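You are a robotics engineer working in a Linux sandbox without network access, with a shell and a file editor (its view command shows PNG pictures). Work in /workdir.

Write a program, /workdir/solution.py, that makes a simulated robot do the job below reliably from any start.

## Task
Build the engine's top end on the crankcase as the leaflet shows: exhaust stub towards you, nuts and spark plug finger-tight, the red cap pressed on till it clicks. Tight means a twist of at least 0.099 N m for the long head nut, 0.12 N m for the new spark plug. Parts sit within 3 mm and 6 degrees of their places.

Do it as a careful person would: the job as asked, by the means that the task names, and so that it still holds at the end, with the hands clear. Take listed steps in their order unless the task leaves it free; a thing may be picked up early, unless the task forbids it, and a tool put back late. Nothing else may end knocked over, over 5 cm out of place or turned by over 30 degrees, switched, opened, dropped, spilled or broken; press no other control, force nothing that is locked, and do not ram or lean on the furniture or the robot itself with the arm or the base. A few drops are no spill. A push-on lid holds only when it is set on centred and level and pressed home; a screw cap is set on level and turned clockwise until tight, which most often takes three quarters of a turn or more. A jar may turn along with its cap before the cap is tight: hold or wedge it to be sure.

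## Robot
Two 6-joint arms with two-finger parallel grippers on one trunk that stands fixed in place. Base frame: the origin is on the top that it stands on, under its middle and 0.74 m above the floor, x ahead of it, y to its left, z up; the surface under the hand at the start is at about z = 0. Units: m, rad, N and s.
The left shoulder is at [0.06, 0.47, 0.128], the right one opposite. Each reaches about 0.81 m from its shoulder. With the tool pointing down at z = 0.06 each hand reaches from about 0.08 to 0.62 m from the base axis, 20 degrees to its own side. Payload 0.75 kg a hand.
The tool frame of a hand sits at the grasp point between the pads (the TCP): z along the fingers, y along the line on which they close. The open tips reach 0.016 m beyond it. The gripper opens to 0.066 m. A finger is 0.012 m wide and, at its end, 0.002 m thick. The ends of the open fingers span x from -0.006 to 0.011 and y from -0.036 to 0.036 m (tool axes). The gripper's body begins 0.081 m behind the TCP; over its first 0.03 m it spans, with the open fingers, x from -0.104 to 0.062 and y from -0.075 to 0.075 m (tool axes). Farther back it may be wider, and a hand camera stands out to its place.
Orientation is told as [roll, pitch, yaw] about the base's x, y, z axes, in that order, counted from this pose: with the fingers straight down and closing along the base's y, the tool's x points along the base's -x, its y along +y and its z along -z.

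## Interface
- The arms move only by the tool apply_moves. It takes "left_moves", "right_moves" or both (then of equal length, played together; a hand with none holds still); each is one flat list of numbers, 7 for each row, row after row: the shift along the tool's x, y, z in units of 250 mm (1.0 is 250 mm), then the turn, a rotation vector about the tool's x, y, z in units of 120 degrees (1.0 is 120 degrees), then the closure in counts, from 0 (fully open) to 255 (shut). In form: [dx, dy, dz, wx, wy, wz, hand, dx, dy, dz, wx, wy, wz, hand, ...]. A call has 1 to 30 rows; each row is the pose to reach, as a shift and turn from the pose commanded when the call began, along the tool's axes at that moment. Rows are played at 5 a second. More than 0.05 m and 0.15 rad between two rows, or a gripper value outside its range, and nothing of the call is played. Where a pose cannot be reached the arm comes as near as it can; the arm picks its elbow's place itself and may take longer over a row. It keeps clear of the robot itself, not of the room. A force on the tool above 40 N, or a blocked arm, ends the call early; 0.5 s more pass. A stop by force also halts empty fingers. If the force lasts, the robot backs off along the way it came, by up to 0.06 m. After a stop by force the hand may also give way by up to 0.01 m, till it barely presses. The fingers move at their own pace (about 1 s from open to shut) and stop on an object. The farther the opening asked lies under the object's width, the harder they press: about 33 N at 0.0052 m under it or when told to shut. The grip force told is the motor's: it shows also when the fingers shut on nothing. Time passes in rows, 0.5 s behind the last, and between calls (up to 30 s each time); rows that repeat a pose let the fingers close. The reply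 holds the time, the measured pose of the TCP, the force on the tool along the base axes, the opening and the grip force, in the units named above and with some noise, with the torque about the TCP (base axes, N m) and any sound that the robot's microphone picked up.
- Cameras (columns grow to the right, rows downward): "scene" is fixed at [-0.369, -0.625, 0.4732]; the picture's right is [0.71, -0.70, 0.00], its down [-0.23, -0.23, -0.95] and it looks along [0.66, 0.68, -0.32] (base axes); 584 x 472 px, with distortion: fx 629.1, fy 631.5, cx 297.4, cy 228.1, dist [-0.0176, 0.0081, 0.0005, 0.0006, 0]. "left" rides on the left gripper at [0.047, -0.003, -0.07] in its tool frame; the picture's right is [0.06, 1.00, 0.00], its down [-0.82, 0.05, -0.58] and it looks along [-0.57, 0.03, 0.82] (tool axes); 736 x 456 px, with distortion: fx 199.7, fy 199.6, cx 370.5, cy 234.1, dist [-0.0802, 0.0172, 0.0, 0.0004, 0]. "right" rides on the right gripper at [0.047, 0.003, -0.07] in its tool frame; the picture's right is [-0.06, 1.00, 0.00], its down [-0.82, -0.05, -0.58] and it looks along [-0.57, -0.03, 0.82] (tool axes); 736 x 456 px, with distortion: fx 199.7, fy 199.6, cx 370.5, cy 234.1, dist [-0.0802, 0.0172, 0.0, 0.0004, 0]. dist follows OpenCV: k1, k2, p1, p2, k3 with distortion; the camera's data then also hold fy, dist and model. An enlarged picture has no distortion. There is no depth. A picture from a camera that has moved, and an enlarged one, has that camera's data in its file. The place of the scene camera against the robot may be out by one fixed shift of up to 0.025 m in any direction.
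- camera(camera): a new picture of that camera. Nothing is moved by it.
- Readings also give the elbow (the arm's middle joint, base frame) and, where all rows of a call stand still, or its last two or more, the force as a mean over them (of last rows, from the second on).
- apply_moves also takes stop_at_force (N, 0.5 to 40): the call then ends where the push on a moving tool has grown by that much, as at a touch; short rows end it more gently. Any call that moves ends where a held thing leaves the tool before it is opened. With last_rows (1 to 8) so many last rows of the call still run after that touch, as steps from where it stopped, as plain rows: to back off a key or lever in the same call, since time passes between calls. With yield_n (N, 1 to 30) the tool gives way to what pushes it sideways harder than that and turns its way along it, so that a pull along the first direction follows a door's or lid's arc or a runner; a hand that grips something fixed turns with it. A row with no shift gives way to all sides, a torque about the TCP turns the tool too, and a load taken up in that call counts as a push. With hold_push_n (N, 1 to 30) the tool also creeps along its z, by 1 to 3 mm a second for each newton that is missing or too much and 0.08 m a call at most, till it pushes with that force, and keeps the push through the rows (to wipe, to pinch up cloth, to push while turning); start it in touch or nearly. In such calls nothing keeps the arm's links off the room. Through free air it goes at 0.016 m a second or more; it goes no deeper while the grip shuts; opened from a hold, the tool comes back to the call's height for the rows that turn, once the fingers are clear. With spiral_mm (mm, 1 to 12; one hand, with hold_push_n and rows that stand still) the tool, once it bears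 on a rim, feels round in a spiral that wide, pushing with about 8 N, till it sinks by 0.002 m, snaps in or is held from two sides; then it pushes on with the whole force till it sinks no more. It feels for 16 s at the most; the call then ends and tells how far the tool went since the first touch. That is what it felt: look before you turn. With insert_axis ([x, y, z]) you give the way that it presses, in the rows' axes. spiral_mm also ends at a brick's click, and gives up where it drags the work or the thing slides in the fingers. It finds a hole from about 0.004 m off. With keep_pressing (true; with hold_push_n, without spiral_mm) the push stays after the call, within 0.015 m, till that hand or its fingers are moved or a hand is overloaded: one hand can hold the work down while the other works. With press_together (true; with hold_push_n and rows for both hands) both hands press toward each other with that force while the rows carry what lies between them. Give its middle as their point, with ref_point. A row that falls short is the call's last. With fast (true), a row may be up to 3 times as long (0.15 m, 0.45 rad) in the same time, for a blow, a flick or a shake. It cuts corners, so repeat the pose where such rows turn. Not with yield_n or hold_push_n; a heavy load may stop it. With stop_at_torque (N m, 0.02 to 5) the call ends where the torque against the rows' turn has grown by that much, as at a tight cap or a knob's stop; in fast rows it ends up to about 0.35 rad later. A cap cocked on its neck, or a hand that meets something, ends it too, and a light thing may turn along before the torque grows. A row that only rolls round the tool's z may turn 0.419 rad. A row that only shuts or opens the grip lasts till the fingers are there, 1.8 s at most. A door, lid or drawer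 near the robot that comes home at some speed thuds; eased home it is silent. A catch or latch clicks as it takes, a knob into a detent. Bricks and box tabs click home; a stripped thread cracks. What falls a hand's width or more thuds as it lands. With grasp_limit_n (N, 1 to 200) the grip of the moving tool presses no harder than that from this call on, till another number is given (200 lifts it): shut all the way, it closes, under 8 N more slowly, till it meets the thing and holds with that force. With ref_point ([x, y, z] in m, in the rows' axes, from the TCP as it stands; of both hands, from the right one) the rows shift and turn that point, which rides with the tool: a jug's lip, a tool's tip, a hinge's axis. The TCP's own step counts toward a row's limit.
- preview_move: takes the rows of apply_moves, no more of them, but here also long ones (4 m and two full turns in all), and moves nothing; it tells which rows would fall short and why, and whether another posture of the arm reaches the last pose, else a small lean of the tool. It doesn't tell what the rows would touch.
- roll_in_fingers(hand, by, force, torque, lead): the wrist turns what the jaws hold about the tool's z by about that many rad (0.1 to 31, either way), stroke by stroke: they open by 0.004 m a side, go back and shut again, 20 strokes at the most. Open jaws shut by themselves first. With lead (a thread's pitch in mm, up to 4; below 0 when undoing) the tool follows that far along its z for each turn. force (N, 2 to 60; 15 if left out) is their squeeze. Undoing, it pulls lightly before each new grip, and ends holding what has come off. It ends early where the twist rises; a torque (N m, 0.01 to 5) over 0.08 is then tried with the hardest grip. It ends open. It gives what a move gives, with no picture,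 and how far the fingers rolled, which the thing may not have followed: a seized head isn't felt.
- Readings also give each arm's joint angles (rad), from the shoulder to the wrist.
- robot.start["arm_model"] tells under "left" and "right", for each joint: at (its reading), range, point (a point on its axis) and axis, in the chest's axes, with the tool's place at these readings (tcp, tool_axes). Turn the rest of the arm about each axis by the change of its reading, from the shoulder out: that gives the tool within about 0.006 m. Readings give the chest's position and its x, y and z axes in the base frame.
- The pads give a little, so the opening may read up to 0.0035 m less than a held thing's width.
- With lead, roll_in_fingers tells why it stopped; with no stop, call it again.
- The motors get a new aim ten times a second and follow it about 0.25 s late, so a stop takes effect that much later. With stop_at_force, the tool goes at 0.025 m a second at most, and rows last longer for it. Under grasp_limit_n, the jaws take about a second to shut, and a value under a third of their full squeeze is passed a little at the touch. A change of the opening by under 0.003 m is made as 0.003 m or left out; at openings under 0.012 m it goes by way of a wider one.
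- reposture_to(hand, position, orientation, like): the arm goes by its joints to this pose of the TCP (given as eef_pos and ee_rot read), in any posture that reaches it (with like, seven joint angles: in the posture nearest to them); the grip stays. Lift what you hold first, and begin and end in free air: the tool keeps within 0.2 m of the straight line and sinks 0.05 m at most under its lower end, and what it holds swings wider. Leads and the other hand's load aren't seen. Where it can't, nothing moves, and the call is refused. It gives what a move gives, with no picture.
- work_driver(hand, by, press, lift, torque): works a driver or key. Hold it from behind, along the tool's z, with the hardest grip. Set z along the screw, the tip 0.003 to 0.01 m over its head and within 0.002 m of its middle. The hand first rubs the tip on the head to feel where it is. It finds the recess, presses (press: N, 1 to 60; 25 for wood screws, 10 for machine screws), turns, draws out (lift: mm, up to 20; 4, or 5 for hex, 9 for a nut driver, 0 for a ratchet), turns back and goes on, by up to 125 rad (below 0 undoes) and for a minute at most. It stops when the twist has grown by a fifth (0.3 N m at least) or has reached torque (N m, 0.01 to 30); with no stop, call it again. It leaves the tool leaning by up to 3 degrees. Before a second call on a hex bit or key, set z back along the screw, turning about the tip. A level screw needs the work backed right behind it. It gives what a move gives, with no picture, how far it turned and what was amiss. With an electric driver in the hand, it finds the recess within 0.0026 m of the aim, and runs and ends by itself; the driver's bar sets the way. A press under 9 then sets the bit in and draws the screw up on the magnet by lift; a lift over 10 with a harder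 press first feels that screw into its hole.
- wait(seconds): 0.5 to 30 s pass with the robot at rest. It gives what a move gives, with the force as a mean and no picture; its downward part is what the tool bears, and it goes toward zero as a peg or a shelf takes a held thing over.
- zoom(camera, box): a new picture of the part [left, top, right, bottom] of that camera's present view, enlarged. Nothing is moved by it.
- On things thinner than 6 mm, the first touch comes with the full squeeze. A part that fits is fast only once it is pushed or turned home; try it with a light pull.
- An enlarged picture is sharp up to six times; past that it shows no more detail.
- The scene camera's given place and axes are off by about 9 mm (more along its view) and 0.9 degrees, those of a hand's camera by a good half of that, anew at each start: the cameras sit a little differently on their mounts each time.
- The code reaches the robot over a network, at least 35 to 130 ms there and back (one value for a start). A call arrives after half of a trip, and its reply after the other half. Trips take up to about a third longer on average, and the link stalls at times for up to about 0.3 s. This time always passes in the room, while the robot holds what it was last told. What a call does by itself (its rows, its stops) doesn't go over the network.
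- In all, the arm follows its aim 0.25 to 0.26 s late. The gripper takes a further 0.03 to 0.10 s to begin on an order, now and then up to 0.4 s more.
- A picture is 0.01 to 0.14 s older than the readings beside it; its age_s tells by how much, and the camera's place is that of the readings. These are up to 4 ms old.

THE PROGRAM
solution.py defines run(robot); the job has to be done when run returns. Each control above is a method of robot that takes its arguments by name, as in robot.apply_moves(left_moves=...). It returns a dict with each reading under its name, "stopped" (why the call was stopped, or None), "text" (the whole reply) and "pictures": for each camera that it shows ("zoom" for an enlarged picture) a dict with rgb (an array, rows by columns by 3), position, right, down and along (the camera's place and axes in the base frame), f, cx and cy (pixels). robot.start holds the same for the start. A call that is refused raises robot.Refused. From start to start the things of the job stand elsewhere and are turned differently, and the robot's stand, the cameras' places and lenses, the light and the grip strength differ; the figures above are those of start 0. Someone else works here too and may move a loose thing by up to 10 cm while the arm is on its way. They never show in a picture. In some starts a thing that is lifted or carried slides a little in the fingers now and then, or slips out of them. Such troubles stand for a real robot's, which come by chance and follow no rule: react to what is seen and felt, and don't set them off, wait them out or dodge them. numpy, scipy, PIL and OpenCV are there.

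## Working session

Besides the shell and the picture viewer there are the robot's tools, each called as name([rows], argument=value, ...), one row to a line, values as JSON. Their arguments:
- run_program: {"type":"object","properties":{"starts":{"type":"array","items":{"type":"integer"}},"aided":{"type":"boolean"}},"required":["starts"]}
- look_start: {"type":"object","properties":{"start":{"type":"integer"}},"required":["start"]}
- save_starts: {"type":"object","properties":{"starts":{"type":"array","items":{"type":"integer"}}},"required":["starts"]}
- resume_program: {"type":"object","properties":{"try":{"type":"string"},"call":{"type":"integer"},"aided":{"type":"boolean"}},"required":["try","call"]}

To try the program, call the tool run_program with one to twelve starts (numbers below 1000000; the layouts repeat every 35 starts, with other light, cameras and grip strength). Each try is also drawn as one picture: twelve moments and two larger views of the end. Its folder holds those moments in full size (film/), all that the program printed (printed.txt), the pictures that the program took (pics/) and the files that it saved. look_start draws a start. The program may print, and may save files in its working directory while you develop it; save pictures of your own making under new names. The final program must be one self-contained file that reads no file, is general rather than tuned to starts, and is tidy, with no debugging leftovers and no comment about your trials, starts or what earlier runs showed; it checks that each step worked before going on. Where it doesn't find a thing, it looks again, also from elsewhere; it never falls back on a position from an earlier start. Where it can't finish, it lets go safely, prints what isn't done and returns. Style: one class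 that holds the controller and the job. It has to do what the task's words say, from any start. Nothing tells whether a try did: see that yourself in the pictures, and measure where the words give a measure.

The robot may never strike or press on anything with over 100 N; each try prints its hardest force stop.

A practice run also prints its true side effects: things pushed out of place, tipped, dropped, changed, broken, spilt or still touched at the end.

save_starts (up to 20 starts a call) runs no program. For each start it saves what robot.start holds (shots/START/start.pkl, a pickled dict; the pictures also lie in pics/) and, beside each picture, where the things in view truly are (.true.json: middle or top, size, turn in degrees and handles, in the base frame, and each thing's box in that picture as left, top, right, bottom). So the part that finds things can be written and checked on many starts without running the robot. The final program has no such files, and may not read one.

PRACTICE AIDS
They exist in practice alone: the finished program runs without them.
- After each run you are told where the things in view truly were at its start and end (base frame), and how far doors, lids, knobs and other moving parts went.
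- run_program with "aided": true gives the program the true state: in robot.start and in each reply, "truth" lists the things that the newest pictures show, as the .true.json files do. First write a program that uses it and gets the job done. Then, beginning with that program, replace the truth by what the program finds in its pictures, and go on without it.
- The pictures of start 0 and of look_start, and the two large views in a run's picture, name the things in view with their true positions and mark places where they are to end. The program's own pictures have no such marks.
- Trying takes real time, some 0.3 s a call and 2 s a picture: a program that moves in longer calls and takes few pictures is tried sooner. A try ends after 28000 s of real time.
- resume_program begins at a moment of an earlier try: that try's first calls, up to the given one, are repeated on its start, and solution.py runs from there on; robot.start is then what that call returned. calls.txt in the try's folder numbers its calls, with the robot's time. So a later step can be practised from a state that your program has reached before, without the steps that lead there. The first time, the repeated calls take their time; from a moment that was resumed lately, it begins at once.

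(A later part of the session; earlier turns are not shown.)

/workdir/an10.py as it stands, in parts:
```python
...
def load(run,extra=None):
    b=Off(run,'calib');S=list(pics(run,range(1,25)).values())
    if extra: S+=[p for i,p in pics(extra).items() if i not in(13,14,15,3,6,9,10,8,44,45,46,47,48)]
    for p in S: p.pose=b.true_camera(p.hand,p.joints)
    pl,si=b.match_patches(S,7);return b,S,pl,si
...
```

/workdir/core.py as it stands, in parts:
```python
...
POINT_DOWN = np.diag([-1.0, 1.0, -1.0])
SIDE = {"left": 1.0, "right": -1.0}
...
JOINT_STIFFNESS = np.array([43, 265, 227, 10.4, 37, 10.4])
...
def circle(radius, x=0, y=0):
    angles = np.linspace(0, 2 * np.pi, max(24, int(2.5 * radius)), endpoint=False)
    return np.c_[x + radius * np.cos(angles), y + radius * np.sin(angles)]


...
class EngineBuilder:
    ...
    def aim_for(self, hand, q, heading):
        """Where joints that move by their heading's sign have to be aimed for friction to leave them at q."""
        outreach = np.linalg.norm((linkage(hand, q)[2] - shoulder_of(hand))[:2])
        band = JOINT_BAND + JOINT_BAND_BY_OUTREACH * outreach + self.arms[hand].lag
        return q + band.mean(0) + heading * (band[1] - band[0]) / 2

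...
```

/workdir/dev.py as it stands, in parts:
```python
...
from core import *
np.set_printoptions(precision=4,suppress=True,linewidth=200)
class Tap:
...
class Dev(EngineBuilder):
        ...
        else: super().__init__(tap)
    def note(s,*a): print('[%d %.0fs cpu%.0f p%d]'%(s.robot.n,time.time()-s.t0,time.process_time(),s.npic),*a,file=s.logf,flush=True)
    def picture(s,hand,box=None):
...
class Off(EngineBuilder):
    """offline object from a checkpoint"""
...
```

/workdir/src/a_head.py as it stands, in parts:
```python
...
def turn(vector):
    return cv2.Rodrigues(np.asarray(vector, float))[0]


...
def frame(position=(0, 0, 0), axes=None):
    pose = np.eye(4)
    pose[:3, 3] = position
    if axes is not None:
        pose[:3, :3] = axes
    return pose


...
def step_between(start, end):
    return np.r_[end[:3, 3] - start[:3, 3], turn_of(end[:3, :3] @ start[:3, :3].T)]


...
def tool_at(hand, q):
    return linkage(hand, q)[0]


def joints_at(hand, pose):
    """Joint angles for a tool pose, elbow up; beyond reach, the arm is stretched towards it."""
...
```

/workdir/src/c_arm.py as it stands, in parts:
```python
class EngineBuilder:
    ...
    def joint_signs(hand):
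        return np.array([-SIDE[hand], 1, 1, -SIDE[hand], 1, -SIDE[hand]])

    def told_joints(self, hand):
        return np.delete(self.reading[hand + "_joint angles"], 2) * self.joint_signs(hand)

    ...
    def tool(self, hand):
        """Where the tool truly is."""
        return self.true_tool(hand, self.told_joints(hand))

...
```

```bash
            self.show(self.close_up(hand, carry(self.in_hand(hand).pose, arm.held.shape.points), 10 * MM), [arm.held])
            if self.reading["stopped"]:
                break
        arm.closure = None

    def fit_part(self, kind, seat, clear):
        """One step of the leaflet."""
        alike, tilts, entry = FITTINGS[kind]
        seat, entry, clear = np.array(seat) * MM, entry * MM, clear * MM
        goals = turned_about(self.engine.pose @ frame(seat + clear * UP), alike)
        hand, goal = self.fetch(kind, goals, tilts, entry + 3 * MM - seat[2] - clear)
        goal = inverse(self.engine.pose) @ goal
        tool_for = self.line_up(hand, goal, entry)
        foot = self.arms[hand].grip.pose[:3, 3]
        if kind in ("nut", "plug"):
            self.screw_on(hand, tool_for, entry, seat[2])
        else:
            self.thread_on(hand, tool_for, entry)
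            if clear:
                self.glide(hand, tool_for(seat[2] + clear))
                self.note("down", (step_between(tool_for(seat[2] + clear), self.tool(hand)) * 1e3).round(1))
            else:
                for force in (3, 12, 24):
                    self.press(hand, tool_for(seat[2]), foot, force)
        item = self.let_go(hand)
        item.pose, item.fixed = self.engine.pose @ frame(seat, goal[:3, :3]), True
        self.rise(hand)
        if kind == "dowel":
            self.press_dowel(item)
        else:
            self.height_over_seat(hand, item)

    def recover(self):
        """Gets both hands empty and into free air."""
        for hand, arm in self.arms.items():
            self.relax(hand)
            if arm.held is not None and self.opening(hand) < arm.width - 5 * MM:
                arm.held = arm.grip = None
            self.rise(hand)
            if arm.held is not None:
                self.put_aside(hand)

    def put_aside(self, hand):
        arm = self.arms[hand]
        for spot in self.free_spots(arm.held):
            goals = turned_about(frame([*spot, 0]), 24)
            costs = [self.strain(hand, goal @ inverse(arm.grip.pose), arm.width + 9 * MM, ()) for goal in goals]
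            if min(costs) < np.inf:
                return self.set_down(hand, goals[np.argmin(costs)])
        raise Trouble(f"there is no place to put the {arm.held.kind} down")

    def get_ready(self):
        """Calibrates the arms and finds everything."""
        survey = self.survey()
        self.calibrate(survey)
        self.find_fixtures(survey)
        for hand in SIDE:
            self.relax(hand)
        close = self.inspect_bench()
        self.adjust_errors(survey + close, *self.match_patches(survey + close, 5), 0.0016)
        self.find_fixtures(survey + close)
        self.take_stock(close)

    def do_step(self, step):
        for attempt in range(5):
            try:
                return self.fit_part(*step)
            except Trouble as trouble:
                self.note("TROUBLE", trouble)
                self.recover()
        raise Trouble(f"the {step[0]} could not be put on")
E
./build.sh
python - <<'E'
s=open('/workdir/dev.py').read()
s=s.replace("[o for o in s.near(items[0],p) if not(o.kind=='crankcase' and items[0].kind=='studs')]","[o for o in s.near(items[0],p) if not(o.fixed and items[0].kind=='studs')]")
s=s.replace("t.shape=SHAPES[t.kind]\n        else","t.shape=SHAPES[t.kind]\n            s.resumed=True\n        else")
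open('/workdir/dev.py','w').write(s)
E
cat > solution.py <<'E'
import sys; sys.path.insert(0,'/workdir')
from dev import *
def run(robot):
    b=Dev(robot)
    try:
        b.get_ready();b.checkpoint('ready')
        for k,step in enumerate(STEPS[:13]):
            b.note('==== STEP',k,step);b.do_step(step);b.checkpoint('s%d'%k)
    except Exception: b.note(traceback.format_exc())
    b.done()
E
python -c "import core"; grep -n "shot\b" runs/019*/calls_full.txt | head -3; python - <<'E'
import pickle
c=pickle.load(open('/workdir/runs/021_start1/calls.pkl','rb'));print(c[0]['reply'].keys())
E
```

```text
dict_keys(['stopped', 'text', 't', 'left_eef_pos', 'left_ee_rot', 'left_ft_force', 'left_wrist_torque', 'left_opening', 'left_finger_force', 'left_joint angles', 'left_elbow', 'right_eef_pos', 'right_ee_rot', 'right_ft_force', 'right_wrist_torque', 'right_opening', 'right_finger_force', 'right_joint angles', 'right_elbow', "left joints allow a turn about the tool's z of", 'chest position', 'chest axes'])
```

run_program(starts=[0,1,14])

```text
start 0: the program ran to its end; ended at 595 s after 393 calls; force stops 12, the hardest at 60 N; side effects: none; picture: runs/022_start0/film.png
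truly, at the start (base frame, m): grey base gasket middle [0.278, 0.267, 0.016], turned -87.0 degrees; copper head gasket middle [0.417, 0.292, 0.016], turned -96.0 degrees; black cylinder barrel middle [0.407, 0.161, 0.035], turned -60.0 degrees; finned cylinder head middle [0.221, 0.113, 0.015], turned 30.0 degrees; hollow dowel middle [0.28, -0.286, 0.016], turned -11.0 degrees; thick washer middle [0.308, -0.162, 0.021], turned -90.0 degrees; hollow dowel middle [0.507, -0.248, 0.007], turned -25.0 degrees; thick washer middle [0.308, -0.206, 0.021], turned -90.0 degrees; hollow dowel middle [0.149, -0.197, 0.007], turned 147.0 degrees; thick washer middle [0.308, -0.25, 0.021], turned -90.0 degrees; thick washer middle [0.308, -0.294, 0.021], turned -90.0 degrees; long head nut middle [0.196, -0.006, 0.007], turned 144.0 degrees; long head nut middle [0.416, -0.022, 0.007], turned -150.0 degrees; long head nut middle [0.418, -0.271, 0.016], turned -54.0 degrees; long head nut middle [0.494, -0.027, 0.007], turned 122.0 degrees; new spark plug middle [0.171, -0.117, 0.01], turned 60.0 degrees
truly, at the end (base frame, m): grey base gasket middle [0.278, 0.267, 0.016], turned -87.0 degrees; copper head gasket middle [0.417, 0.292, 0.016], turned -96.0 degrees; black cylinder barrel middle [0.407, 0.161, 0.035], turned -60.0 degrees; finned cylinder head middle [0.221, 0.113, 0.015], turned 30.0 degrees; hollow dowel middle [0.267, -0.002, 0.082], turned 59.0 degrees; thick washer middle [0.308, -0.162, 0.021], turned -90.0 degrees; hollow dowel middle [0.267, -0.002, 0.068], turned -160.0 degrees; thick washer middle [0.308, -0.206, 0.021], turned -90.0 degrees; hollow dowel middle [0.323, -0.058, 0.068], turned 25.0 degrees; thick washer middle [0.308, -0.25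, 0.021], turned -90.0 degrees; hollow dowel middle [0.356, 0.033, 0.007], turned -56.0 degrees; thick washer middle [0.308, -0.294, 0.021], turned -90.0 degrees; long head nut middle [0.196, -0.006, 0.007], turned 144.0 degrees; long head nut middle [0.416, -0.022, 0.007], turned -150.0 degrees; long head nut middle [0.494, -0.027, 0.007], turned 122.0 degrees; new spark plug middle [0.171, -0.117, 0.01], turned 60.0 degrees

start 1: the program ran to its end; ended at 477 s after 339 calls; force stops 3, the hardest at 40 N; side effects: none; picture: runs/022_start1/film.png
truly, at the start (base frame, m): grey base gasket middle [0.207, 0.34, 0.016], turned -94.0 degrees; copper head gasket middle [0.391, 0.396, 0.016], turned -121.0 degrees; black cylinder barrel middle [0.374, 0.252, 0.035], turned -179.0 degrees; finned cylinder head middle [0.106, 0.041, 0.015], turned -88.0 degrees; hollow dowel middle [0.173, 0.039, 0.007], turned 158.0 degrees; thick washer middle [0.305, -0.052, 0.021], turned -87.0 degrees; hollow dowel middle [0.411, 0.043, 0.007], turned 113.0 degrees; thick washer middle [0.308, -0.096, 0.021], turned -87.0 degrees; hollow dowel middle [0.416, 0.072, 0.007], turned -134.0 degrees; thick washer middle [0.31, -0.14, 0.021], turned -87.0 degrees; hollow dowel middle [0.216, 0.119, 0.007], turned -67.0 degrees; thick washer middle [0.313, -0.184, 0.021], turned -87.0 degrees; long head nut middle [0.225, -0.278, 0.007], turned -103.0 degrees; long head nut middle [0.305, -0.247, 0.007], turned -85.0 degrees; long head nut middle [0.246, -0.105, 0.016], turned 106.0 degrees; long head nut middle [0.571, -0.106, 0.007], turned -101.0 degrees
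truly, at the end (base frame, m): grey base gasket middle [0.295, 0.07, 0.069], turned 0.0 degrees; copper head gasket middle [0.391, 0.396, 0.016], turned -121.0 degrees; black cylinder barrel middle [0.371, 0.252, 0.035], turned -178.0 degrees; finned cylinder head middle [0.106, 0.041, 0.015], turned -88.0 degrees; hollow dowel middle [0.267, 0.098, 0.068], turned -39.0 degrees; thick washer middle [0.305, -0.052, 0.021], turned -87.0 degrees; hollow dowel middle [0.411, 0.043, 0.007], turned 113.0 degrees; thick washer middle [0.308, -0.096, 0.021], turned -87.0 degrees; hollow dowel middle [0.323, 0.042, 0.068], turned 138.0 degrees; thick washer middle [0.31, -0.14, 0.021], turned -87.0 degrees; hollow dowel middle [0.216, 0.119, 0.007], turned -67.0 degrees; thick washer middle [0.313, -0.184, 0.021], turned -87.0 degrees; long head nut middle [0.225, -0.278, 0.007], turned -103.0 degrees; long head nut middle [0.305, -0.247, 0.007], turned -85.0 degrees; long head nut middle [0.246, -0.105, 0.016], turned 106.0 degrees; long head nut middle [0.571, -0.106, 0.007], turned -101.0 degrees

start 14: the program ran to its end; ended at 467 s after 349 calls; force stops 2, the hardest at 49 N; side effects: none; picture: runs/022_start14/film.png
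truly, at the start (base frame, m): grey base gasket middle [0.129, 0.285, 0.016], turned -94.0 degrees; copper head gasket middle [0.414, 0.33, 0.016], turned -85.0 degrees; black cylinder barrel middle [0.355, 0.189, 0.035], turned 128.0 degrees; finned cylinder head middle [0.352, 0.054, 0.015], turned -71.0 degrees; hollow dowel middle [0.098, -0.081, 0.007], turned 147.0 degrees; thick washer middle [0.258, -0.112, 0.021], turned -90.0 degrees; hollow dowel middle [0.256, 0.188, 0.007], turned 44.0 degrees; thick washer middle [0.258, -0.156, 0.021], turned -90.0 degrees; hollow dowel middle [0.18, 0.086, 0.005], turned 72.0 degrees; thick washer middle [0.258, -0.2, 0.021], turned -90.0 degrees; hollow dowel middle [0.137, -0.176, 0.007], turned -65.0 degrees; thick washer middle [0.258, -0.244, 0.021], turned -90.0 degrees; long head nut middle [0.26, -0.341, 0.007], turned 94.0 degrees; long head nut middle [0.147, 0.053, 0.007], turned 131.0 degrees; long head nut middle [0.361, -0.326, 0.007], turned -89.0 degrees; long head nut middle [0.108, -0.318, 0.007], turned 64.0 degrees
truly, at the end (base frame, m): grey base gasket middle [0.246, 0.02, 0.069], turned 0.0 degrees; copper head gasket middle [0.414, 0.33, 0.016], turned -85.0 degrees; black cylinder barrel middle [0.349, 0.196, 0.035], turned 128.0 degrees; finned cylinder head middle [0.352, 0.054, 0.015], turned -71.0 degrees; hollow dowel middle [0.273, -0.008, 0.068], turned 109.0 degrees; thick washer middle [0.258, -0.112, 0.021], turned -90.0 degrees; hollow dowel middle [0.217, 0.048, 0.068], turned -150.0 degrees; thick washer middle [0.258, -0.156, 0.021], turned -90.0 degrees; hollow dowel middle [0.18, 0.086, 0.005], turned 72.0 degrees; thick washer middle [0.258, -0.2, 0.021], turned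 -90.0 degrees; hollow dowel middle [0.137, -0.176, 0.007], turned -65.0 degrees; thick washer middle [0.258, -0.244, 0.021], turned -90.0 degrees; long head nut middle [0.26, -0.341, 0.007], turned 94.0 degrees; long head nut middle [0.147, 0.053, 0.007], turned 131.0 degrees; long head nut middle [0.361, -0.326, 0.007], turned -89.0 degrees; long head nut middle [0.108, -0.318, 0.007], turned 64.0 degrees
```

```bash
cd /workdir && grep -v "found\|settled" runs/022_start1/log.txt | cut -c1-170 | tail -n +8 | head -90
```

```text
[103 172s cpu34 p48] stub [(np.float64(0.29), np.float64(0.05)), (np.float64(0.33), np.float64(0.25)), (np.float64(0.32), np.float64(0.13)), (np.float64(0.34), np.float64
[103 172s cpu34 p48] barrel 0.67 0.34 [0.3768 0.2374 0.0001] 0.08773598
[103 175s cpu35 p48] head 0.51 0.55 [0.1087 0.0413 0.0005] 0.110298336
[103 176s cpu36 p48] head gasket 0.65 0.48 [0.2088 0.3405 0.015 ] 0.065461785
[103 177s cpu36 p48] head gasket 0.58 0.39 [0.3935 0.397  0.0149] 0.8734622
[103 179s cpu38 p48] base gasket 0.65 0.48 [0.2088 0.3405 0.015 ] 0.065461785
[103 188s cpu44 p48] CHECKPOINT ready call 103
[103 188s cpu44 p48] ==== STEP 0 ('dowel', (-28, 28, 61.0), 39)
[106 208s cpu44 p49] examine dowel [np.float64(0.44), np.float64(0.44), np.float64(0.19), np.float64(0.21), np.float64(0.17), np.float64(0.18), np.float64(0.19), np.float
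[106 208s cpu45 p49] plan dowel left 2.6 192 [-1.32  0.45  1.65  0.02  1.05  2.11] [-1.06  0.28  1.56  0.02  1.31 -0.77]
[110 217s cpu45 p50] look dowel 0.54 [-0.7 -1.1 -0.2  0.   0.   0. ]
[112 220s cpu45 p51] look dowel 0.63 [-0.4 -0.3 -0.   0.   0.   0. ]
[122 226s cpu45 p52] look dowel 0.62 [-0.1 -0.1  0.1  0.   0.   0. ]
[123 227s cpu45 p52] closed 0.0085 [-0.8 -0.8  1.   2.7 -1.8 -1. ]
[126 239s cpu45 p53] look dowel 0.75 [ 0.1  0.3 -0.1 -0.1  0.8 -0. ]
[127 240s cpu45 p54] studs 0.56 [ 0.2 -0.4  0.2 -0.4  0.5 -6.7]
[132 245s cpu45 p55] studs 0.21 [ 0.5  0.1 -0.  -0.2 -0.  -2.5]
[136 249s cpu45 p55] lowered [-0.  -0.2  1.5] [4.4, -8.7, 5.1]
[137 253s cpu45 p55] down [ 0.1 -0.3  0.5 -0.  -1.9  4.4]
[140 257s cpu45 p55] press dowel left 2.885703741545832 -0.7880107536067219
[143 260s cpu45 p56] studs 0.52 [-0.3  0.5  1.  -0.6 -0.3  1.1]
[147 266s cpu45 p56]   pressed 20 [-33.3  13.6 -39.2] [0.7, -2.4, 4.5] None
[150 270s cpu45 p57] look dowel 0.76 [ 0.1 -0.1 -1.2  0.   0.   0. ]
[150 270s cpu45 p57] dowel -0.03918583778828212 [ 0.084  -0.106   0.8444]
[154 273s cpu45 p57]   pressed 27 [-45.4  17.5 -48.8] [0.7, -2.2, 7.8] None
[157 277s cpu46 p58] look dowel 0.77 [ 0.1  0.  -1.8  0.   0.   0. ]
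[157 277s cpu46 p58] dowel -0.04883926910073486 [0.0541 0.0246 0.2342]
[161 280s cpu46 p58] stopped left stopped in row 6 (left hand): the force on the tool passed its limit at 40 N (the readings are from after the stop); the commanded pose 
[161 280s cpu46 p58]   pressed 33 [-13.2   0.5  -9.4] [1.1, -2.1, -0.1] None
[164 283s cpu46 p59] look dowel 0.69 [ 0.2  0.2 -1.   0.   0.   0. ]
[164 283s cpu46 p59] dowel -0.009356155246259282 [0.1696 0.2219 0.9695]
[165 285s cpu46 p59] CHECKPOINT s0 call 165
[165 285s cpu46 p59] ==== STEP 1 ('dowel', (28, -28, 61.0), 39)
[168 290s cpu46 p60] examine dowel [np.float64(0.43), np.float64(0.43), np.float64(0.17), np.float64(0.16), np.float64(0.14), np.float64(0.17), np.float64(0.17), np.float
[168 291s cpu46 p60] plan dowel left 1.7 168 [-0.84  0.75  1.11  0.02  1.29 -1.6 ] [-1.02  0.55  1.12  0.02  1.48 -0.21]
[171 294s cpu46 p61] look dowel 0.65 [ 0.4  0.3 -0.1  0.   0.   0. ]
[173 297s cpu46 p62] look dowel 0.74 [-0.7 -0.3 -0.5  0.   0.   0. ]
[178 300s cpu46 p63] look dowel 0.71 [-0.3  0.1 -0.4  0.   0.   0. ]
[179 301s cpu46 p63] closed 0.0087 [ 0.5 -0.2  0.4  9.6  0.3 -4.2]
[182 308s cpu46 p64] look dowel 0.59 [ 0.4  0.3 -0.2 -2.1  3.5  0. ]
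[183 309s cpu46 p65] studs 0.46 [ 0.8  0.2  0.6 -1.6 -0.1  0.6]
[186 312s cpu46 p66] studs 0.51 [-0.7 -0.9  0.  -0.6 -0.8 -1.4]
[189 315s cpu46 p66] lowered [-0.3 -0.2  0. ] [7.7, -13.4, 7.6]
[190 318s cpu46 p66] down [ 0.3  0.7  0.4 -1.7 -2.5  4.3]
[193 322s cpu47 p66] press dowel right 2.883595054469284 -0.7880107536067219
[197 329s cpu47 p67] studs 0.62 [-0.4 -0.3  1.   0.9 -0.1 -4.3]
[204 337s cpu47 p67]   pressed 20 [  1.9 -14.4  -9.9] [6.2, 8.0, 27.0] None
[207 340s cpu47 p68] look dowel 0.68 [-1.4  0.2 -1.4  0.   0.   0. ]
[207 340s cpu47 p68] dowel -0.009907321034975158 [-1.3692  0.2027  0.6307]
[212 345s cpu47 p68] stopped right stopped in row 9 (right hand): the force on the tool passed its limit at 40 N (the readings are from after the stop); the commanded pos
[212 345s cpu47 p68]   pressed 27 [  1.6 -17.1 -11.2] [-1.2, -0.7, 0.7] None
[215 349s cpu47 p69] look dowel 0.73 [-1.   0.  -2.6  0.   0.   0. ]
[215 349s cpu47 p69] dowel -0.011203081863483746 [-0.9703  0.019  -0.5798]
[218 352s cpu47 p69] stopped right stopped in row 8 (right hand): the force on the tool passed its limit at 40 N (the readings are from after the stop); the commanded pos
[218 352s cpu47 p69]   pressed 33 [  3.1 -14.6 -10. ] [-1.4, -1.7, -0.7] None
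[221 355s cpu47 p70] look dowel 0.74 [-0.9  0.2 -1.9  0.   0.   0. ]
[221 355s cpu47 p70] dowel -0.00997058748810263 [-0.8533  0.18    0.0923]
[222 357s cpu47 p70] CHECKPOINT s1 call 222
[222 357s cpu47 p70] ==== STEP 2 ('base gasket', (0, 0, 68.0), 55)
[226 364s cpu47 p71] examine base gasket [np.float64(0.77)] True [0.2109 0.3404 0.0162]
[226 364s cpu47 p71] plan base gasket left 1.59 56 [-0.65 -0.18  2.5   0.02  0.83  1.01] [-1.    0.31  1.46  0.02  1.38 -0.98]
[229 369s cpu48 p72] look base gasket 0.72 [-1.1 -0.5  0.   0.   0.  -0.6]
[231 371s cpu48 p73] look base gasket 0.76 [ 0.3  0.  -0.1  0.   0.   0.5]
[234 373s cpu48 p74] look base gasket 0.76 [-0.3 -0.2 -0.   0.   0.  -1.5]
[235 374s cpu48 p74] closed 0.0156 [-0.7 -0.3 -0.1  0.8 -2.8 -1.1]
[238 385s cpu48 p75] look base gasket 0.72 [-0.1  0.5 -0.2 -1.3  2.8  2.7]
[239 386s cpu48 p76] studs 0.54 [-0.2  0.6  0.4  0.1 -0.1 -0.5]
[243 394s cpu48 p76] lowered [-0.2  0.4  2.1] [5.0, -7.4, 5.2]
[244 397s cpu48 p76] down [-0.2 -0.   0.2  3.   4.2  2. ]
[248 402s cpu48 p77] studs 0.51 [ 0.1 -0.1  0.5 -0.2  0.2  1.8]
[249 403s cpu48 p78] look base gasket 0.33 [  0.2  -0.3   0.2 -15.3  -4.8  -0.6]
[249 403s cpu48 p78] over seat base gasket True 2.2
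[249 403s cpu48 p78] CHECKPOINT s2 call 249
[249 403s cpu48 p78] ==== STEP 3 ('barrel', (0, 0, 70), 0)
[252 406s cpu48 p79] examine barrel [np.float64(0.52)] True [0.377  0.2539 0.0363]
[252 406s cpu48 p79] plan barrel left 0.34 81 [-0.6   0.3   1.7   0.02  1.15  0.97] [-1.    0.31  1.46  0.02  1.39 -0.98]
[255 411s cpu49 p80] look barrel 0.49 [ 0.6 -1.2 -0.1  0.   0.   3.1]
[257 412s cpu49 p81] look barrel 0.5 [ 0.1  0.3  0.   0.   0.  -1.7]
[260 414s cpu49 p82] look barrel 0.49 [-0.   0.1 -0.6  0.   0.  -2. ]
[261 416s cpu49 p82] closed 0.0202 [-0.4  0.4  0.4 -4.9 -3.6  1.4]
[262 418s cpu49 p82] TROUBLE the fingers missed the barrel
[269 424s cpu49 p83] examine barrel [np.float64(0.52)] True [0.3759 0.2521 0.037 ]
[269 424s cpu49 p83] plan barrel left 0.34 81 [-0.6   0.3   1.7   0.02  1.15  0.96] [-1.    0.31  1.46  0.02  1.39 -0.98]
[272 428s cpu49 p84] look barrel 0.49 [ 0.9  0.5 -0.8  0.   0.   1.3]
[274 430s cpu49 p85] look barrel 0.5 [-0.2 -0.4 -0.5  0.   0.  -1.5]
[278 433s cpu49 p86] look barrel 0.5 [0.5 0.4 0.1 0.  0.  1.5]
[279 434s cpu49 p86] closed 0.0202 [-0.1  0.5 -0.6 -4.  -3.   0.7]
[280 435s cpu49 p86] TROUBLE the fingers missed the barrel
[287 442s cpu49 p87] examine barrel [np.float64(0.52)] True [0.375  0.2522 0.0376]
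[287 442s cpu49 p87] plan barrel left 0.34 81 [-0.61  0.3   1.71  0.02  1.15  0.96] [-1.    0.31  1.46  0.02  1.39 -0.98]
```

```bash
cd /workdir && python - <<'E'
s=open('/workdir/dev.py').read()
s=s.replace("print('[%d %.0fs cpu%.0f p%d]'%(s.robot.n,time.time()-s.t0,time.process_time(),s.npic),*a,file=s.logf,flush=True)","print('[%d p%d]'%(s.robot.n,s.npic),*a,file=s.logf,flush=True)")
s=s.replace("np.set_printoptions(precision=4,suppress=True,linewidth=200)","np.set_printoptions(precision=4,suppress=True,linewidth=200,legacy='1.25')")
open('/workdir/dev.py','w').write(s)
E
grep -h "pressed\|press dowel\|TROUBLE" runs/022_start{0,14}/log.txt | cut -c1-150; grep -m2 -A0 "stopped" runs/022_start0/calls_full.txt | cut -c1-900
cat > an36.py <<'E'
from dev import *
import sys,re
for run in ('022_start0','022_start1','022_start14'):
    C=pickle.load(open(f'runs/{run}/calls.pkl','rb'));b=Off(run,'ready')
    ns=[int(l[1:].split()[0]) for l in open(f'runs/{run}/log.txt') if 'pressed' in l]
    aim={}
    for c in C:
        a=c['args']
        if c['name']=='reposture_to': aim[a['hand']]=frame(a['position'],Rotation.from_euler('xyz',a['orientation']).as_matrix()@POINT_DOWN)
        if c['name']=='apply_moves':
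            for h in SIDE:
                if h+'_moves' in a and h in aim:
                    r=np.array(a[h+'_moves'][-7:]);aim[h]=aim[h]@frame(r[:3]*.25,turn(r[3:6]*np.radians(120)))
                    if c['n'] in ns and not c['reply']['stopped']:
                        b.reading=c['reply'];q=b.told_joints(h);dq=joints_at(h,aim[h])-b.aim_for(h,q,0)
                        J=np.array([step_between(tool_at(h,q),tool_at(h,q+d))/1e-4 for d in 1e-4*np.eye(6)]).T
                        W=np.r_[c['reply'][h+'_ft_force'],c['reply'][h+'_wrist_torque']]
                        print(run[4:],c['n'],h,'q',q.round(2),'dq',(dq*1e3).round(),'kp dq',(dq*JOINT_STIFFNESS).round(1),'-JtW',(-J.T@W).round(1),'z',tool_at(h,q)[:3,2].round(2))
E
python an36.py
```

```text
[129 258s cpu45 p55] press dowel left 2.879026963393156 -0.7880107536067219
[137 271s cpu46 p56]   pressed 20 [  2.3  15.8 -10.5] [4.5, -10.4, 31.0] None
[147 280s cpu46 p57]   pressed 27 [  4.   19.8 -13.3] [1.8, -9.0, 34.2] None
[156 288s cpu46 p58]   pressed 33 [  4.9  41.2 -50. ] [-0.7, -5.8, 14.6] None
[157 291s cpu46 p58] TROUBLE the left arm was stopped: stopped in row 14 (left hand): the force on the tool passed its limit at 47 N (the readings are
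[206 352s cpu47 p66] press dowel left 5.526553715835858 -0.7880107536067219
[221 373s cpu47 p67]   pressed 20 [ 4.  11.3 -7.5] [-4.5, 6.3, -1.2] None
[227 383s cpu47 p68]   pressed 27 [  3.9  19.8 -13.1] [-5.2, 5.7, -2.1] None
[233 392s cpu47 p69]   pressed 33 [  4.5  20.2 -13.5] [1.7, -0.9, 1.7] None
[264 439s cpu49 p77] press dowel right 2.8794268081554715 -0.7880107536067219
[274 453s cpu49 p78]   pressed 20 [  4.  -12.4  -8.2] [7.4, 15.2, 29.8] None
[280 459s cpu49 p79]   pressed 27 [ -0.2 -42.4 -50.5] [2.2, 5.0, 8.7] None
[293 472s cpu49 p80]   pressed 33 [  0.5 -37.5 -52.5] [-3.2, -2.3, 0.4] None
[294 473s cpu49 p80] TROUBLE the right arm was stopped: stopped in row 7 (right hand): the force on the tool passed its limit at 40 N (the readings ar
[304 489s cpu51 p81] TROUBLE no clear way for the right arm
[332 522s cpu52 p85] TROUBLE the fingers missed the dowel
[381 610s cpu68 p105] TROUBLE no clear way for the left arm
[389 621s cpu73 p106] TROUBLE no arm gets at the dowel
[136 251s cpu46 p55] press dowel left 2.8865169195583453 -0.7880107536067219
[144 261s cpu46 p56]   pressed 20 [-10.5   2.4  -6.7] [9.9, -8.4, 28.1] None
[150 268s cpu46 p57]   pressed 27 [-17.7   5.4 -10.6] [0.4, -4.9, 4.5] None
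[160 276s cpu46 p58]   pressed 33 [-39.8  22.4 -49.1] [6.0, -9.8, 18.0] None
[205 333s cpu47 p67] press dowel right 2.8784944014685143 -0.7880107536067219
[215 348s cpu48 p68]   pressed 20 [  3.  -14.5  -9.3] [2.5, 7.1, 26.8] None
[224 356s cpu48 p69]   pressed 27 [  4.5 -17.7 -11.7] [-2.8, 3.7, 34.7] None
[230 364s cpu48 p70]   pressed 33 [  2.7 -25.8 -28. ] [0.9, 1.4, -6.3] None
[277 426s cpu49 p83] TROUBLE the fingers missed the barrel
[294 444s cpu50 p87] TROUBLE the fingers missed the barrel
[312 460s cpu50 p91] TROUBLE the fingers missed the barrel
[329 476s cpu51 p95] TROUBLE the fingers missed the barrel
[345 491s cpu51 p99] TROUBLE the fingers missed the barrel
157 apply_moves {} 257.5 ['stops so far: 1, the hardest at 47 N', 'stopped in row 14 (left hand): the force on the tool passed its limit at 47 N (the readings are from after the stop); the commanded pose is now the measured one']
--
221 apply_moves {} 339.5 ['stops so far: 1, the hardest at 47 N', 'stopped in row 8 (left hand): the held thing left the tool; the commanded pose is now the measured one']
start0 137 left q [-0.97  0.34  1.72 -0.64  0.78  1.33] dq [10. 63. 32. 39.  6. -7.] kp dq [ 0.4 16.7  7.2  0.4  0.2 -0.1] -JtW [ 0.2 15.7 13.9  3.2  2.7  0.1] z [-0.14 -0.54 -0.83]
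start0 147 left q [-0.98  0.34  1.72 -0.59  0.78  1.33] dq [11. 76. 42. 49.  9. -9.] kp dq [ 0.5 20.2  9.6  0.5  0.3 -0.1] -JtW [ 0.8 17.9 14.8  3.6  3.2  0.1] z [-0.12 -0.52 -0.85]
start0 156 left q [-0.96  0.38  1.75 -0.54  0.78  1.33] dq [ 5. 41. 20. 32.  8. -1.] kp dq [ 0.2 10.8  4.5  0.3  0.3 -0. ] -JtW [1.3 7.3 6.  1.6 1.  0.2] z [-0.14 -0.43 -0.89]
start0 274 right q [ 0.81  0.3   1.78  0.62  0.81 -1.49] dq [-11.  61.  36. -66.  12.  17.] kp dq [-0.5 16.1  8.1 -0.7  0.5  0.2] -JtW [-1.  14.9 14.9 -4.1  3.2 -0.2] z [-0.09  0.52 -0.85]
start0 280 right q [ 0.8   0.35  1.82  0.51  0.82 -1.48] dq [ -2.  26.   6. -16.   5.   5.] kp dq [-0.1  7.   1.3 -0.2  0.2  0.1] -JtW [-0.5  4.3  4.3 -1.   0.9  0. ] z [-0.11  0.4  -0.91]
start1 147 left q [-1.35  0.26  1.93  0.59  1.01 -1.76] dq [-3. 16.  6.  2. -1. -2.] kp dq [-0.1  4.2  1.3  0.  -0.  -0. ] -JtW [ 0.   1.6  1.7 -0.6 -0.  -0. ] z [ 0.47  0.07 -0.88]
start1 154 left q [-1.36  0.26  1.94  0.54  1.   -1.76] dq [ -1.  18.   5. -13.  -1.   1.] kp dq [-0.   4.9  1.1 -0.1 -0.   0. ] -JtW [ 0.1  3.1  2.7 -1.   0.   0. ] z [ 0.42  0.09 -0.9 ]
start1 204 right q [ 0.98  0.48  1.49  0.44  0.73 -1.01] dq [  3.  68.  31. -31.  17.  -2.] kp dq [ 0.1 18.   7.  -0.3  0.6 -0. ] -JtW [ 1.1 15.6 12.9 -2.   3.8 -0.3] z [ 0.02  0.53 -0.85]
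start14 144 left q [-1.46  0.24  1.85  0.67  0.94 -1.7 ] dq [-15.  57.  38. -83.   2.  -8.] kp dq [-0.6 15.   8.7 -0.9  0.1 -0.1] -JtW [-2.8 12.3 11.2 -4.9  0.8 -0.4] z [ 0.52 -0.14 -0.84]
start14 160 left q [-1.47  0.29  1.88  0.5   0.94 -1.68] dq [ -7.  29.  25. -39.  -0. -22.] kp dq [-0.3  7.7  5.6 -0.4 -0.  -0.2] -JtW [-1.1  7.4  7.6 -2.6  0.9 -0.5] z [ 0.39 -0.04 -0.92]
start14 215 right q [ 0.96  0.33  1.73  0.6   0.8  -1.36] dq [ -5.  62.  29. -42.   2.  10.] kp dq [-0.2 16.4  6.6 -0.4  0.1  0.1] -JtW [-0.3 13.5 11.3 -2.7  2.2 -0.1] z [-0.13  0.51 -0.85]
start14 224 right q [ 0.97  0.32  1.73  0.55  0.79 -1.36] dq [-12.  78.  40. -50.  13.   6.] kp dq [-0.5 20.7  9.  -0.5  0.5  0.1] -JtW [-1.8 17.6 12.6 -3.3  1.9 -0.1] z [-0.11  0.49 -0.87]
```

```bash
cd /workdir && cat > an36.py <<'E'
from dev import *
import sys,re
X=[];Y=[];K=[];Q=[]
for run in sys.argv[1:]:
    C=pickle.load(open(f'runs/{run}/calls.pkl','rb'));b=Off(run,'ready')
    aim={}
    for c in C:
        a=c['args'];hs=[]
        if c['name']=='reposture_to': aim[a['hand']]=frame(a['position'],Rotation.from_euler('xyz',a['orientation']).as_matrix()@POINT_DOWN);hs=[a['hand']]
        if c['name']=='apply_moves':
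            for h in SIDE:
                if h+'_moves' in a and h in aim:
                    r=np.array(a[h+'_moves'][-7:]);aim[h]=aim[h]@frame(r[:3]*.25,turn(r[3:6]*np.radians(120)));hs=[h]
                    if c['reply']['stopped']: del aim[h];hs=[]
        for h in hs:
            b.reading=c['reply'];q=b.told_joints(h);dq=joints_at(h,aim[h])-b.aim_for(h,q,0)
            J=np.array([step_between(tool_at(h,q),tool_at(h,q+d))/1e-4 for d in 1e-4*np.eye(6)]).T
            W=np.r_[c['reply'][h+'_ft_force'],c['reply'][h+'_wrist_torque']]
            X.append(dq);Y.append(-J.T@W);K.append(c['name']=='reposture_to');Q.append(q)
X,Y,K=map(np.array,(X,Y,K))
im=np.full((600,1500,3),255,'u1')
for j in range(6):
    sx=140/np.abs(X[:,j]).max()*1.6;sy=140/np.abs(Y[:,j]).max();o=(250+500*(j%3),150+300*(j//3))
    for x,y,k in zip(X[:,j],Y[:,j],K): cv2.circle(im,(int(o[0]+x*sx),int(o[1]-y*sy)),2,(255,0,0) if k else (0,0,255),-1)
    cv2.putText(im,'q%d x %.0f y %.1f k=%.0f/%.0f'%(j+1,np.abs(X[:,j]).max()*1e3,np.abs(Y[:,j]).max(),np.polyfit(X[:,j],Y[:,j],1)[0],1/np.polyfit(Y[:,j],X[:,j],1)[0]),(o[0]-240,o[1]-130),0,.5,0)
cv2.imwrite('v/a.png',cv2.resize(im,None,fx=.8,fy=.8,interpolation=cv2.INTER_AREA))
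E
python an36.py 022_start{0,1,14}
```

```text
(no output)
```

View /workdir/v/a.png

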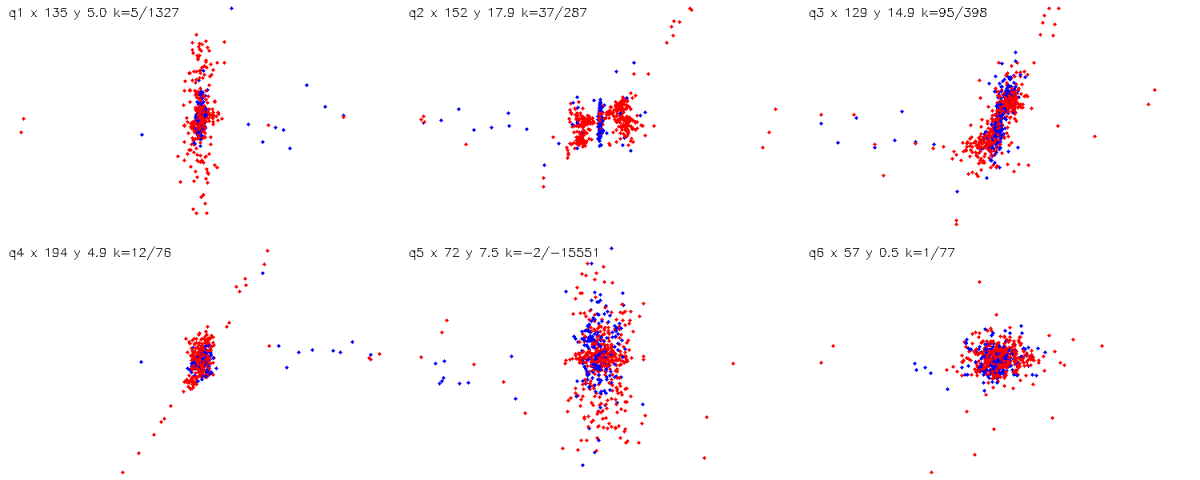

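```bash
cd /workdir && sed -n '/^293 /,/^312 /p' runs/022_start0/calls_full.txt | cut -c1-330; grep -E "^\[(29[0-9]|3[0-9][0-9]) " runs/022_start0/log.txt | grep -v "found\|settled" | cut -c1-150 | head -24
```

```text
293 apply_moves {} 442.7 ['stops so far: 9, the hardest at 60 N', 'stopped in row 10 (right hand): the force on the tool passed its limit at 56 N (the readings are from after the stop); the commanded pose is now the measured one']
294 apply_moves {} 444.6 ['stops so far: 10, the hardest at 60 N', 'stopped in row 7 (right hand): the force on the tool passed its limit at 40 N (the readings are from after the stop); the commanded pose is now the measured one']
295 reposture_to {'hand': 'left', 'position': [0.27033814931123257, 0.4660949476623164, 0.27946960552356825], 'orientation': [-0.023556373719820983, 0.004229351136535886, 0.02266308808995549], 'like': [-0.003902540494917842, -0.4736381375481413, 0.0, 1.8530336475257692, 0.02408881024685778, 1.7659285660660227, 0.0234372200185838
296 apply_moves {} 446.2 ['stops so far: 10, the hardest at 60 N']
297 reposture_to {'hand': 'right', 'position': [0.31661363728516, -0.036763642256256696, 0.13282060111934138], 'orientation': [-0.17216199292803114, -0.6770024978840594, 1.9712033386992556], 'like': [0.842342184534308, 0.2558134808637028, 0.0, 1.7143425668289238, 0.7271522001163495, 0.8169340628331416, -1.4835220547299022]} 447.
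298 apply_moves {} 449.6 ['stops so far: 11, the hardest at 60 N']
299 apply_moves {} 451.0 ['stops so far: 11, the hardest at 60 N']
300 apply_moves {} 455.3 ['stops so far: 11, the hardest at 60 N']
301 apply_moves {} 458.2 ['stops so far: 11, the hardest at 60 N']
303 apply_moves {} 459.7 ['stops so far: 11, the hardest at 60 N']
304 apply_moves {} 463.0 ['stops so far: 11, the hardest at 60 N']
305 reposture_to {'hand': 'left', 'position': [0.2718613732714207, 0.4665974632357664, 0.28419017273607367], 'orientation': [-0.028582269773288226, -0.018969163158160107, 0.011840592882159743], 'like': [-0.010902540494917842, -0.48044407181434884, 0.0, 1.8420336475257693, 0.029088810246857777, 1.7609285660660225, 0.0064372200185
306 apply_moves {} 465.8 ['stops so far: 11, the hardest at 60 N']
307 reposture_to {'hand': 'right', 'position': [0.28132564685779765, -0.4343561392776055, 0.36410373688646264], 'orientation': [-0.06073669488714532, -0.326270228786836, 0.12350589645683714], 'like': [0.2493421845343079, -0.5481128333460424, 0.0, 1.6413425668289239, -0.10184779988365056, 1.7309340628331416, 0.10347794527009778]}
308 apply_moves {} 467.7 ['stops so far: 11, the hardest at 60 N']
309 apply_moves {} 468.9 ['stops so far: 11, the hardest at 60 N']
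310 apply_moves {} 471.8 ['stops so far: 11, the hardest at 60 N']
312 apply_moves {} 475.5 ['stops so far: 11, the hardest at 60 N']
[293 472s cpu49 p80] stopped right stopped in row 10 (right hand): the force on the tool passed its limit at 56 N (the readings are from after the sto
[293 472s cpu49 p80]   pressed 33 [  0.5 -37.5 -52.5] [-3.2, -2.3, 0.4] None
[294 473s cpu49 p80] stopped right stopped in row 7 (right hand): the force on the tool passed its limit at 40 N (the readings are from after the stop
[294 473s cpu49 p80] TROUBLE the right arm was stopped: stopped in row 7 (right hand): the force on the tool passed its limit at 40 N (the readings ar
[302 484s cpu49 p81] examine dowel [np.float64(0.53), np.float64(0.53), np.float64(0.2), np.float64(0.19), np.float64(0.16), np.float64(0.18), np.floa
[302 485s cpu50 p81] plan dowel right 3.75 216 [ 1.05  1.08  0.49 -0.04  1.54  0.8 ] [ 1.02  0.48  1.25 -0.04  1.38  1.83]
[304 489s cpu51 p81] TROUBLE no clear way for the right arm
[311 496s cpu51 p82] examine dowel [np.float64(0.5), np.float64(0.51), np.float64(0.2), np.float64(0.21), np.float64(0.18), np.float64(0.18), np.float
[311 496s cpu52 p82] plan dowel right 3.99 216 [ 1.05  1.08  0.48 -0.04  1.54  0.8 ] [ 1.02  0.48  1.25 -0.04  1.38  1.83]
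[314 503s cpu52 p83] look dowel 0.62 [ 0.4 -0.5 -0.4  0.   0.   0. ]
[317 510s cpu52 p84] look dowel 0.7 [-1.2 -0.7 -0.5  0.   0.   0. ]
[330 521s cpu52 p85] look dowel 0.09 [ 0.5 -0.2  0.1  0.   0.   0. ]
[331 521s cpu52 p85] closed 0.0 [ 23.7  -4.6  25.4  51.4  72.5 -14.3]
[332 522s cpu52 p85] TROUBLE the fingers missed the dowel
[339 530s cpu52 p86] examine dowel [np.float64(0.08), np.float64(0.08), np.float64(0.12), np.float64(0.12), np.float64(0.05), np.float64(0.07), np.flo
[377 583s cpu56 p104] board 0.84 0.57 [ 0.3323 -0.2275 -0.0011] 0.68033457
[377 584s cpu57 p104] stub [(np.float64(0.31), np.float64(0.87)), (np.float64(0.24), np.float64(0.41)), (np.float64(0.28), np.float64(0.13)), (np.floa
[377 584s cpu57 p104] barrel 0.67 0.31 [ 0.4151  0.1679 -0.0003] 0.07235348
[377 586s cpu59 p104] head 0.48 0.44 [0.2165 0.1142 0.0005] 0.11920717
[377 587s cpu60 p104] head gasket 0.68 0.48 [0.2734 0.2687 0.0145] 0.081912756
[377 587s cpu60 p104] head gasket 0.57 0.44 [0.4123 0.292  0.0147] 0.84506905
[377 589s cpu61 p104] base gasket 0.68 0.48 [0.2734 0.2687 0.0145] 0.08218795
[380 608s cpu67 p105] examine dowel [np.float64(0.5), np.float64(0.49), np.float64(0.23), np.float64(0.24), np.float64(0.15), np.float64(0.24), np.flo
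[380 608s cpu67 p105] plan dowel left 7.2 168 [-0.88  0.86  0.93 -0.23  1.51 -0.87] [-1.06  0.69  0.9  -0.15  1.31 -2.63]
```

```bash
cd /workdir && cat > an37.py <<'E'
from dev import *
import sys
run=sys.argv[1];C=pickle.load(open(f'runs/{run}/calls.pkl','rb'));b=Off(run,'ready');h=sys.argv[2]
for c in C:
    a=c['args']
    if int(sys.argv[3])<=c['n']<=int(sys.argv[4]) and c['name'] not in('zoom','camera'):
        b.reading=c['reply'];q=b.told_joints(h)
        aim=joints_at(h,frame(a['position'],Rotation.from_euler('xyz',a['orientation']).as_matrix()@POINT_DOWN)) if c['name']=='reposture_to' else None
        print(c['n'],c['name'][:6],'q',q.round(3),'aim-q',None if aim is None else ((aim-q)*1e3).round(),None if aim is None else (np.delete(a['like'],2)*b.joint_signs(h))[1:3].round(3),(b.tool(h)[:3,3]*1e3).round(1),c['reply'][h+'_ft_force'])
E
python an37.py 022_start0 right 313 331; python - <<'E'
import pickle
st=pickle.load(open('/workdir/shots/0/start.pkl','rb'));print(st['arm_model']['right']['range'])
E
```

```text
313 apply_ q [1.148 0.787 0.305 0.003 1.581 0.81 ] aim-q None None [310.1  78.6 257.3] [-7.3, -17.7, -7.7]
315 apply_ q [1.11  0.716 0.56  0.026 1.431 0.787] aim-q None None [327.4  72.8 221.2] [-14.6, -28.7, -12.6]
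316 apply_ q [1.079 0.913 0.422 0.012 1.517 0.787] aim-q None None [350.7  71.5 143.6] [-0.3, -0.6, 3.1]
318 repost q [1.077 0.976 0.504 0.012 1.557 0.803] aim-q [  1. -10.   7.  -2.  -0.   3.] [0.966 0.511] [341.2  52.8  77.3] [1.6, 5.4, 5.2]
319 repost q [ 1.066  1.009  0.52  -0.007  1.491  0.792] aim-q [ -3.  -7. -14.   1.  -7.  -4.] [1.002 0.506] [354.2  55.   53.3] [-17.0, -29.0, -3.3]
320 repost q [ 1.054  1.021  0.524 -0.017  1.522  0.799] aim-q [ -1. -11.  -2.  -6.   2.   8.] [1.01  0.522] [358.1  43.7  44.4] [-6.6, -11.1, 0.8]
321 apply_ q [ 1.052  1.051  0.417 -0.035  1.518  0.808] aim-q None None [371.3  56.4  60. ] [3.1, 6.7, 6.1]
322 repost q [ 1.052  1.014  0.532 -0.037  1.52   0.801] aim-q [ -2. -53.  -2.  -1.   4.  -6.] [0.961 0.53 ] [362.3  40.6  46. ] [18.9, 34.6, 1.0]
323 repost q [ 1.051  1.033  0.548 -0.038  1.463  0.805] aim-q [ -2.   5. -14.  -1.   6.   5.] [1.038 0.534] [366.3  45.9  30.3] [-8.1, -12.3, 4.5]
324 repost q [1.044 1.042 0.532 0.007 1.511 0.798] aim-q [ 4.  1.  9. 11. -1. -2.] [1.043 0.541] [358.4  42.1  29.6] [-13.5, -25.0, 5.7]
325 repost q [ 1.136  1.068  0.483 -0.031  1.524  0.799] aim-q [  2. -13.  -8.  -6.  -5.   9.] [1.055 0.475] [318.8  68.1  29.2] [-9.5, -19.2, -0.6]
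326 repost q [ 1.049  0.955  0.522 -0.042  1.531  0.808] aim-q [ -2. -56.   1.  -1.   1.   3.] [0.899 0.523] [366.6  41.9  84.2] [6.6, 12.4, -2.9]
327 repost q [1.082 1.04  0.555 0.068 1.487 0.799] aim-q [  4.  -4.  11.   8. -11.  -1.] [1.036 0.566] [328.2  59.3  25. ] [6.0, 7.8, 14.4]
328 repost q [1.089 1.033 0.565 0.024 1.489 0.803] aim-q [-44. -69.   2. -64.  17.   4.] [0.964 0.567] [331.4  55.4  25.4] [-8.0, -13.2, -3.8]
329 repost q [ 1.033  1.054  0.447 -0.052  1.518  0.799] aim-q [ -2. -14.  -4.  -6.  -2.   0.] [1.04  0.443] [381.3  44.1  48.5] [-16.9, -27.9, -2.8]
331 apply_ q [ 1.033  1.059  0.433 -0.054  1.525  0.799] aim-q None None [382.   44.4  49.8] [-16.5, -27.5, -2.1]
[[-3.05433, 3.05433], [-1.81514, 1.22173], [0.0, 0.0], [0.03491, 3.10669], [-3.05433, 3.05433], [-1.8326, 2.19911], [-3.05433, 3.05433]]
```

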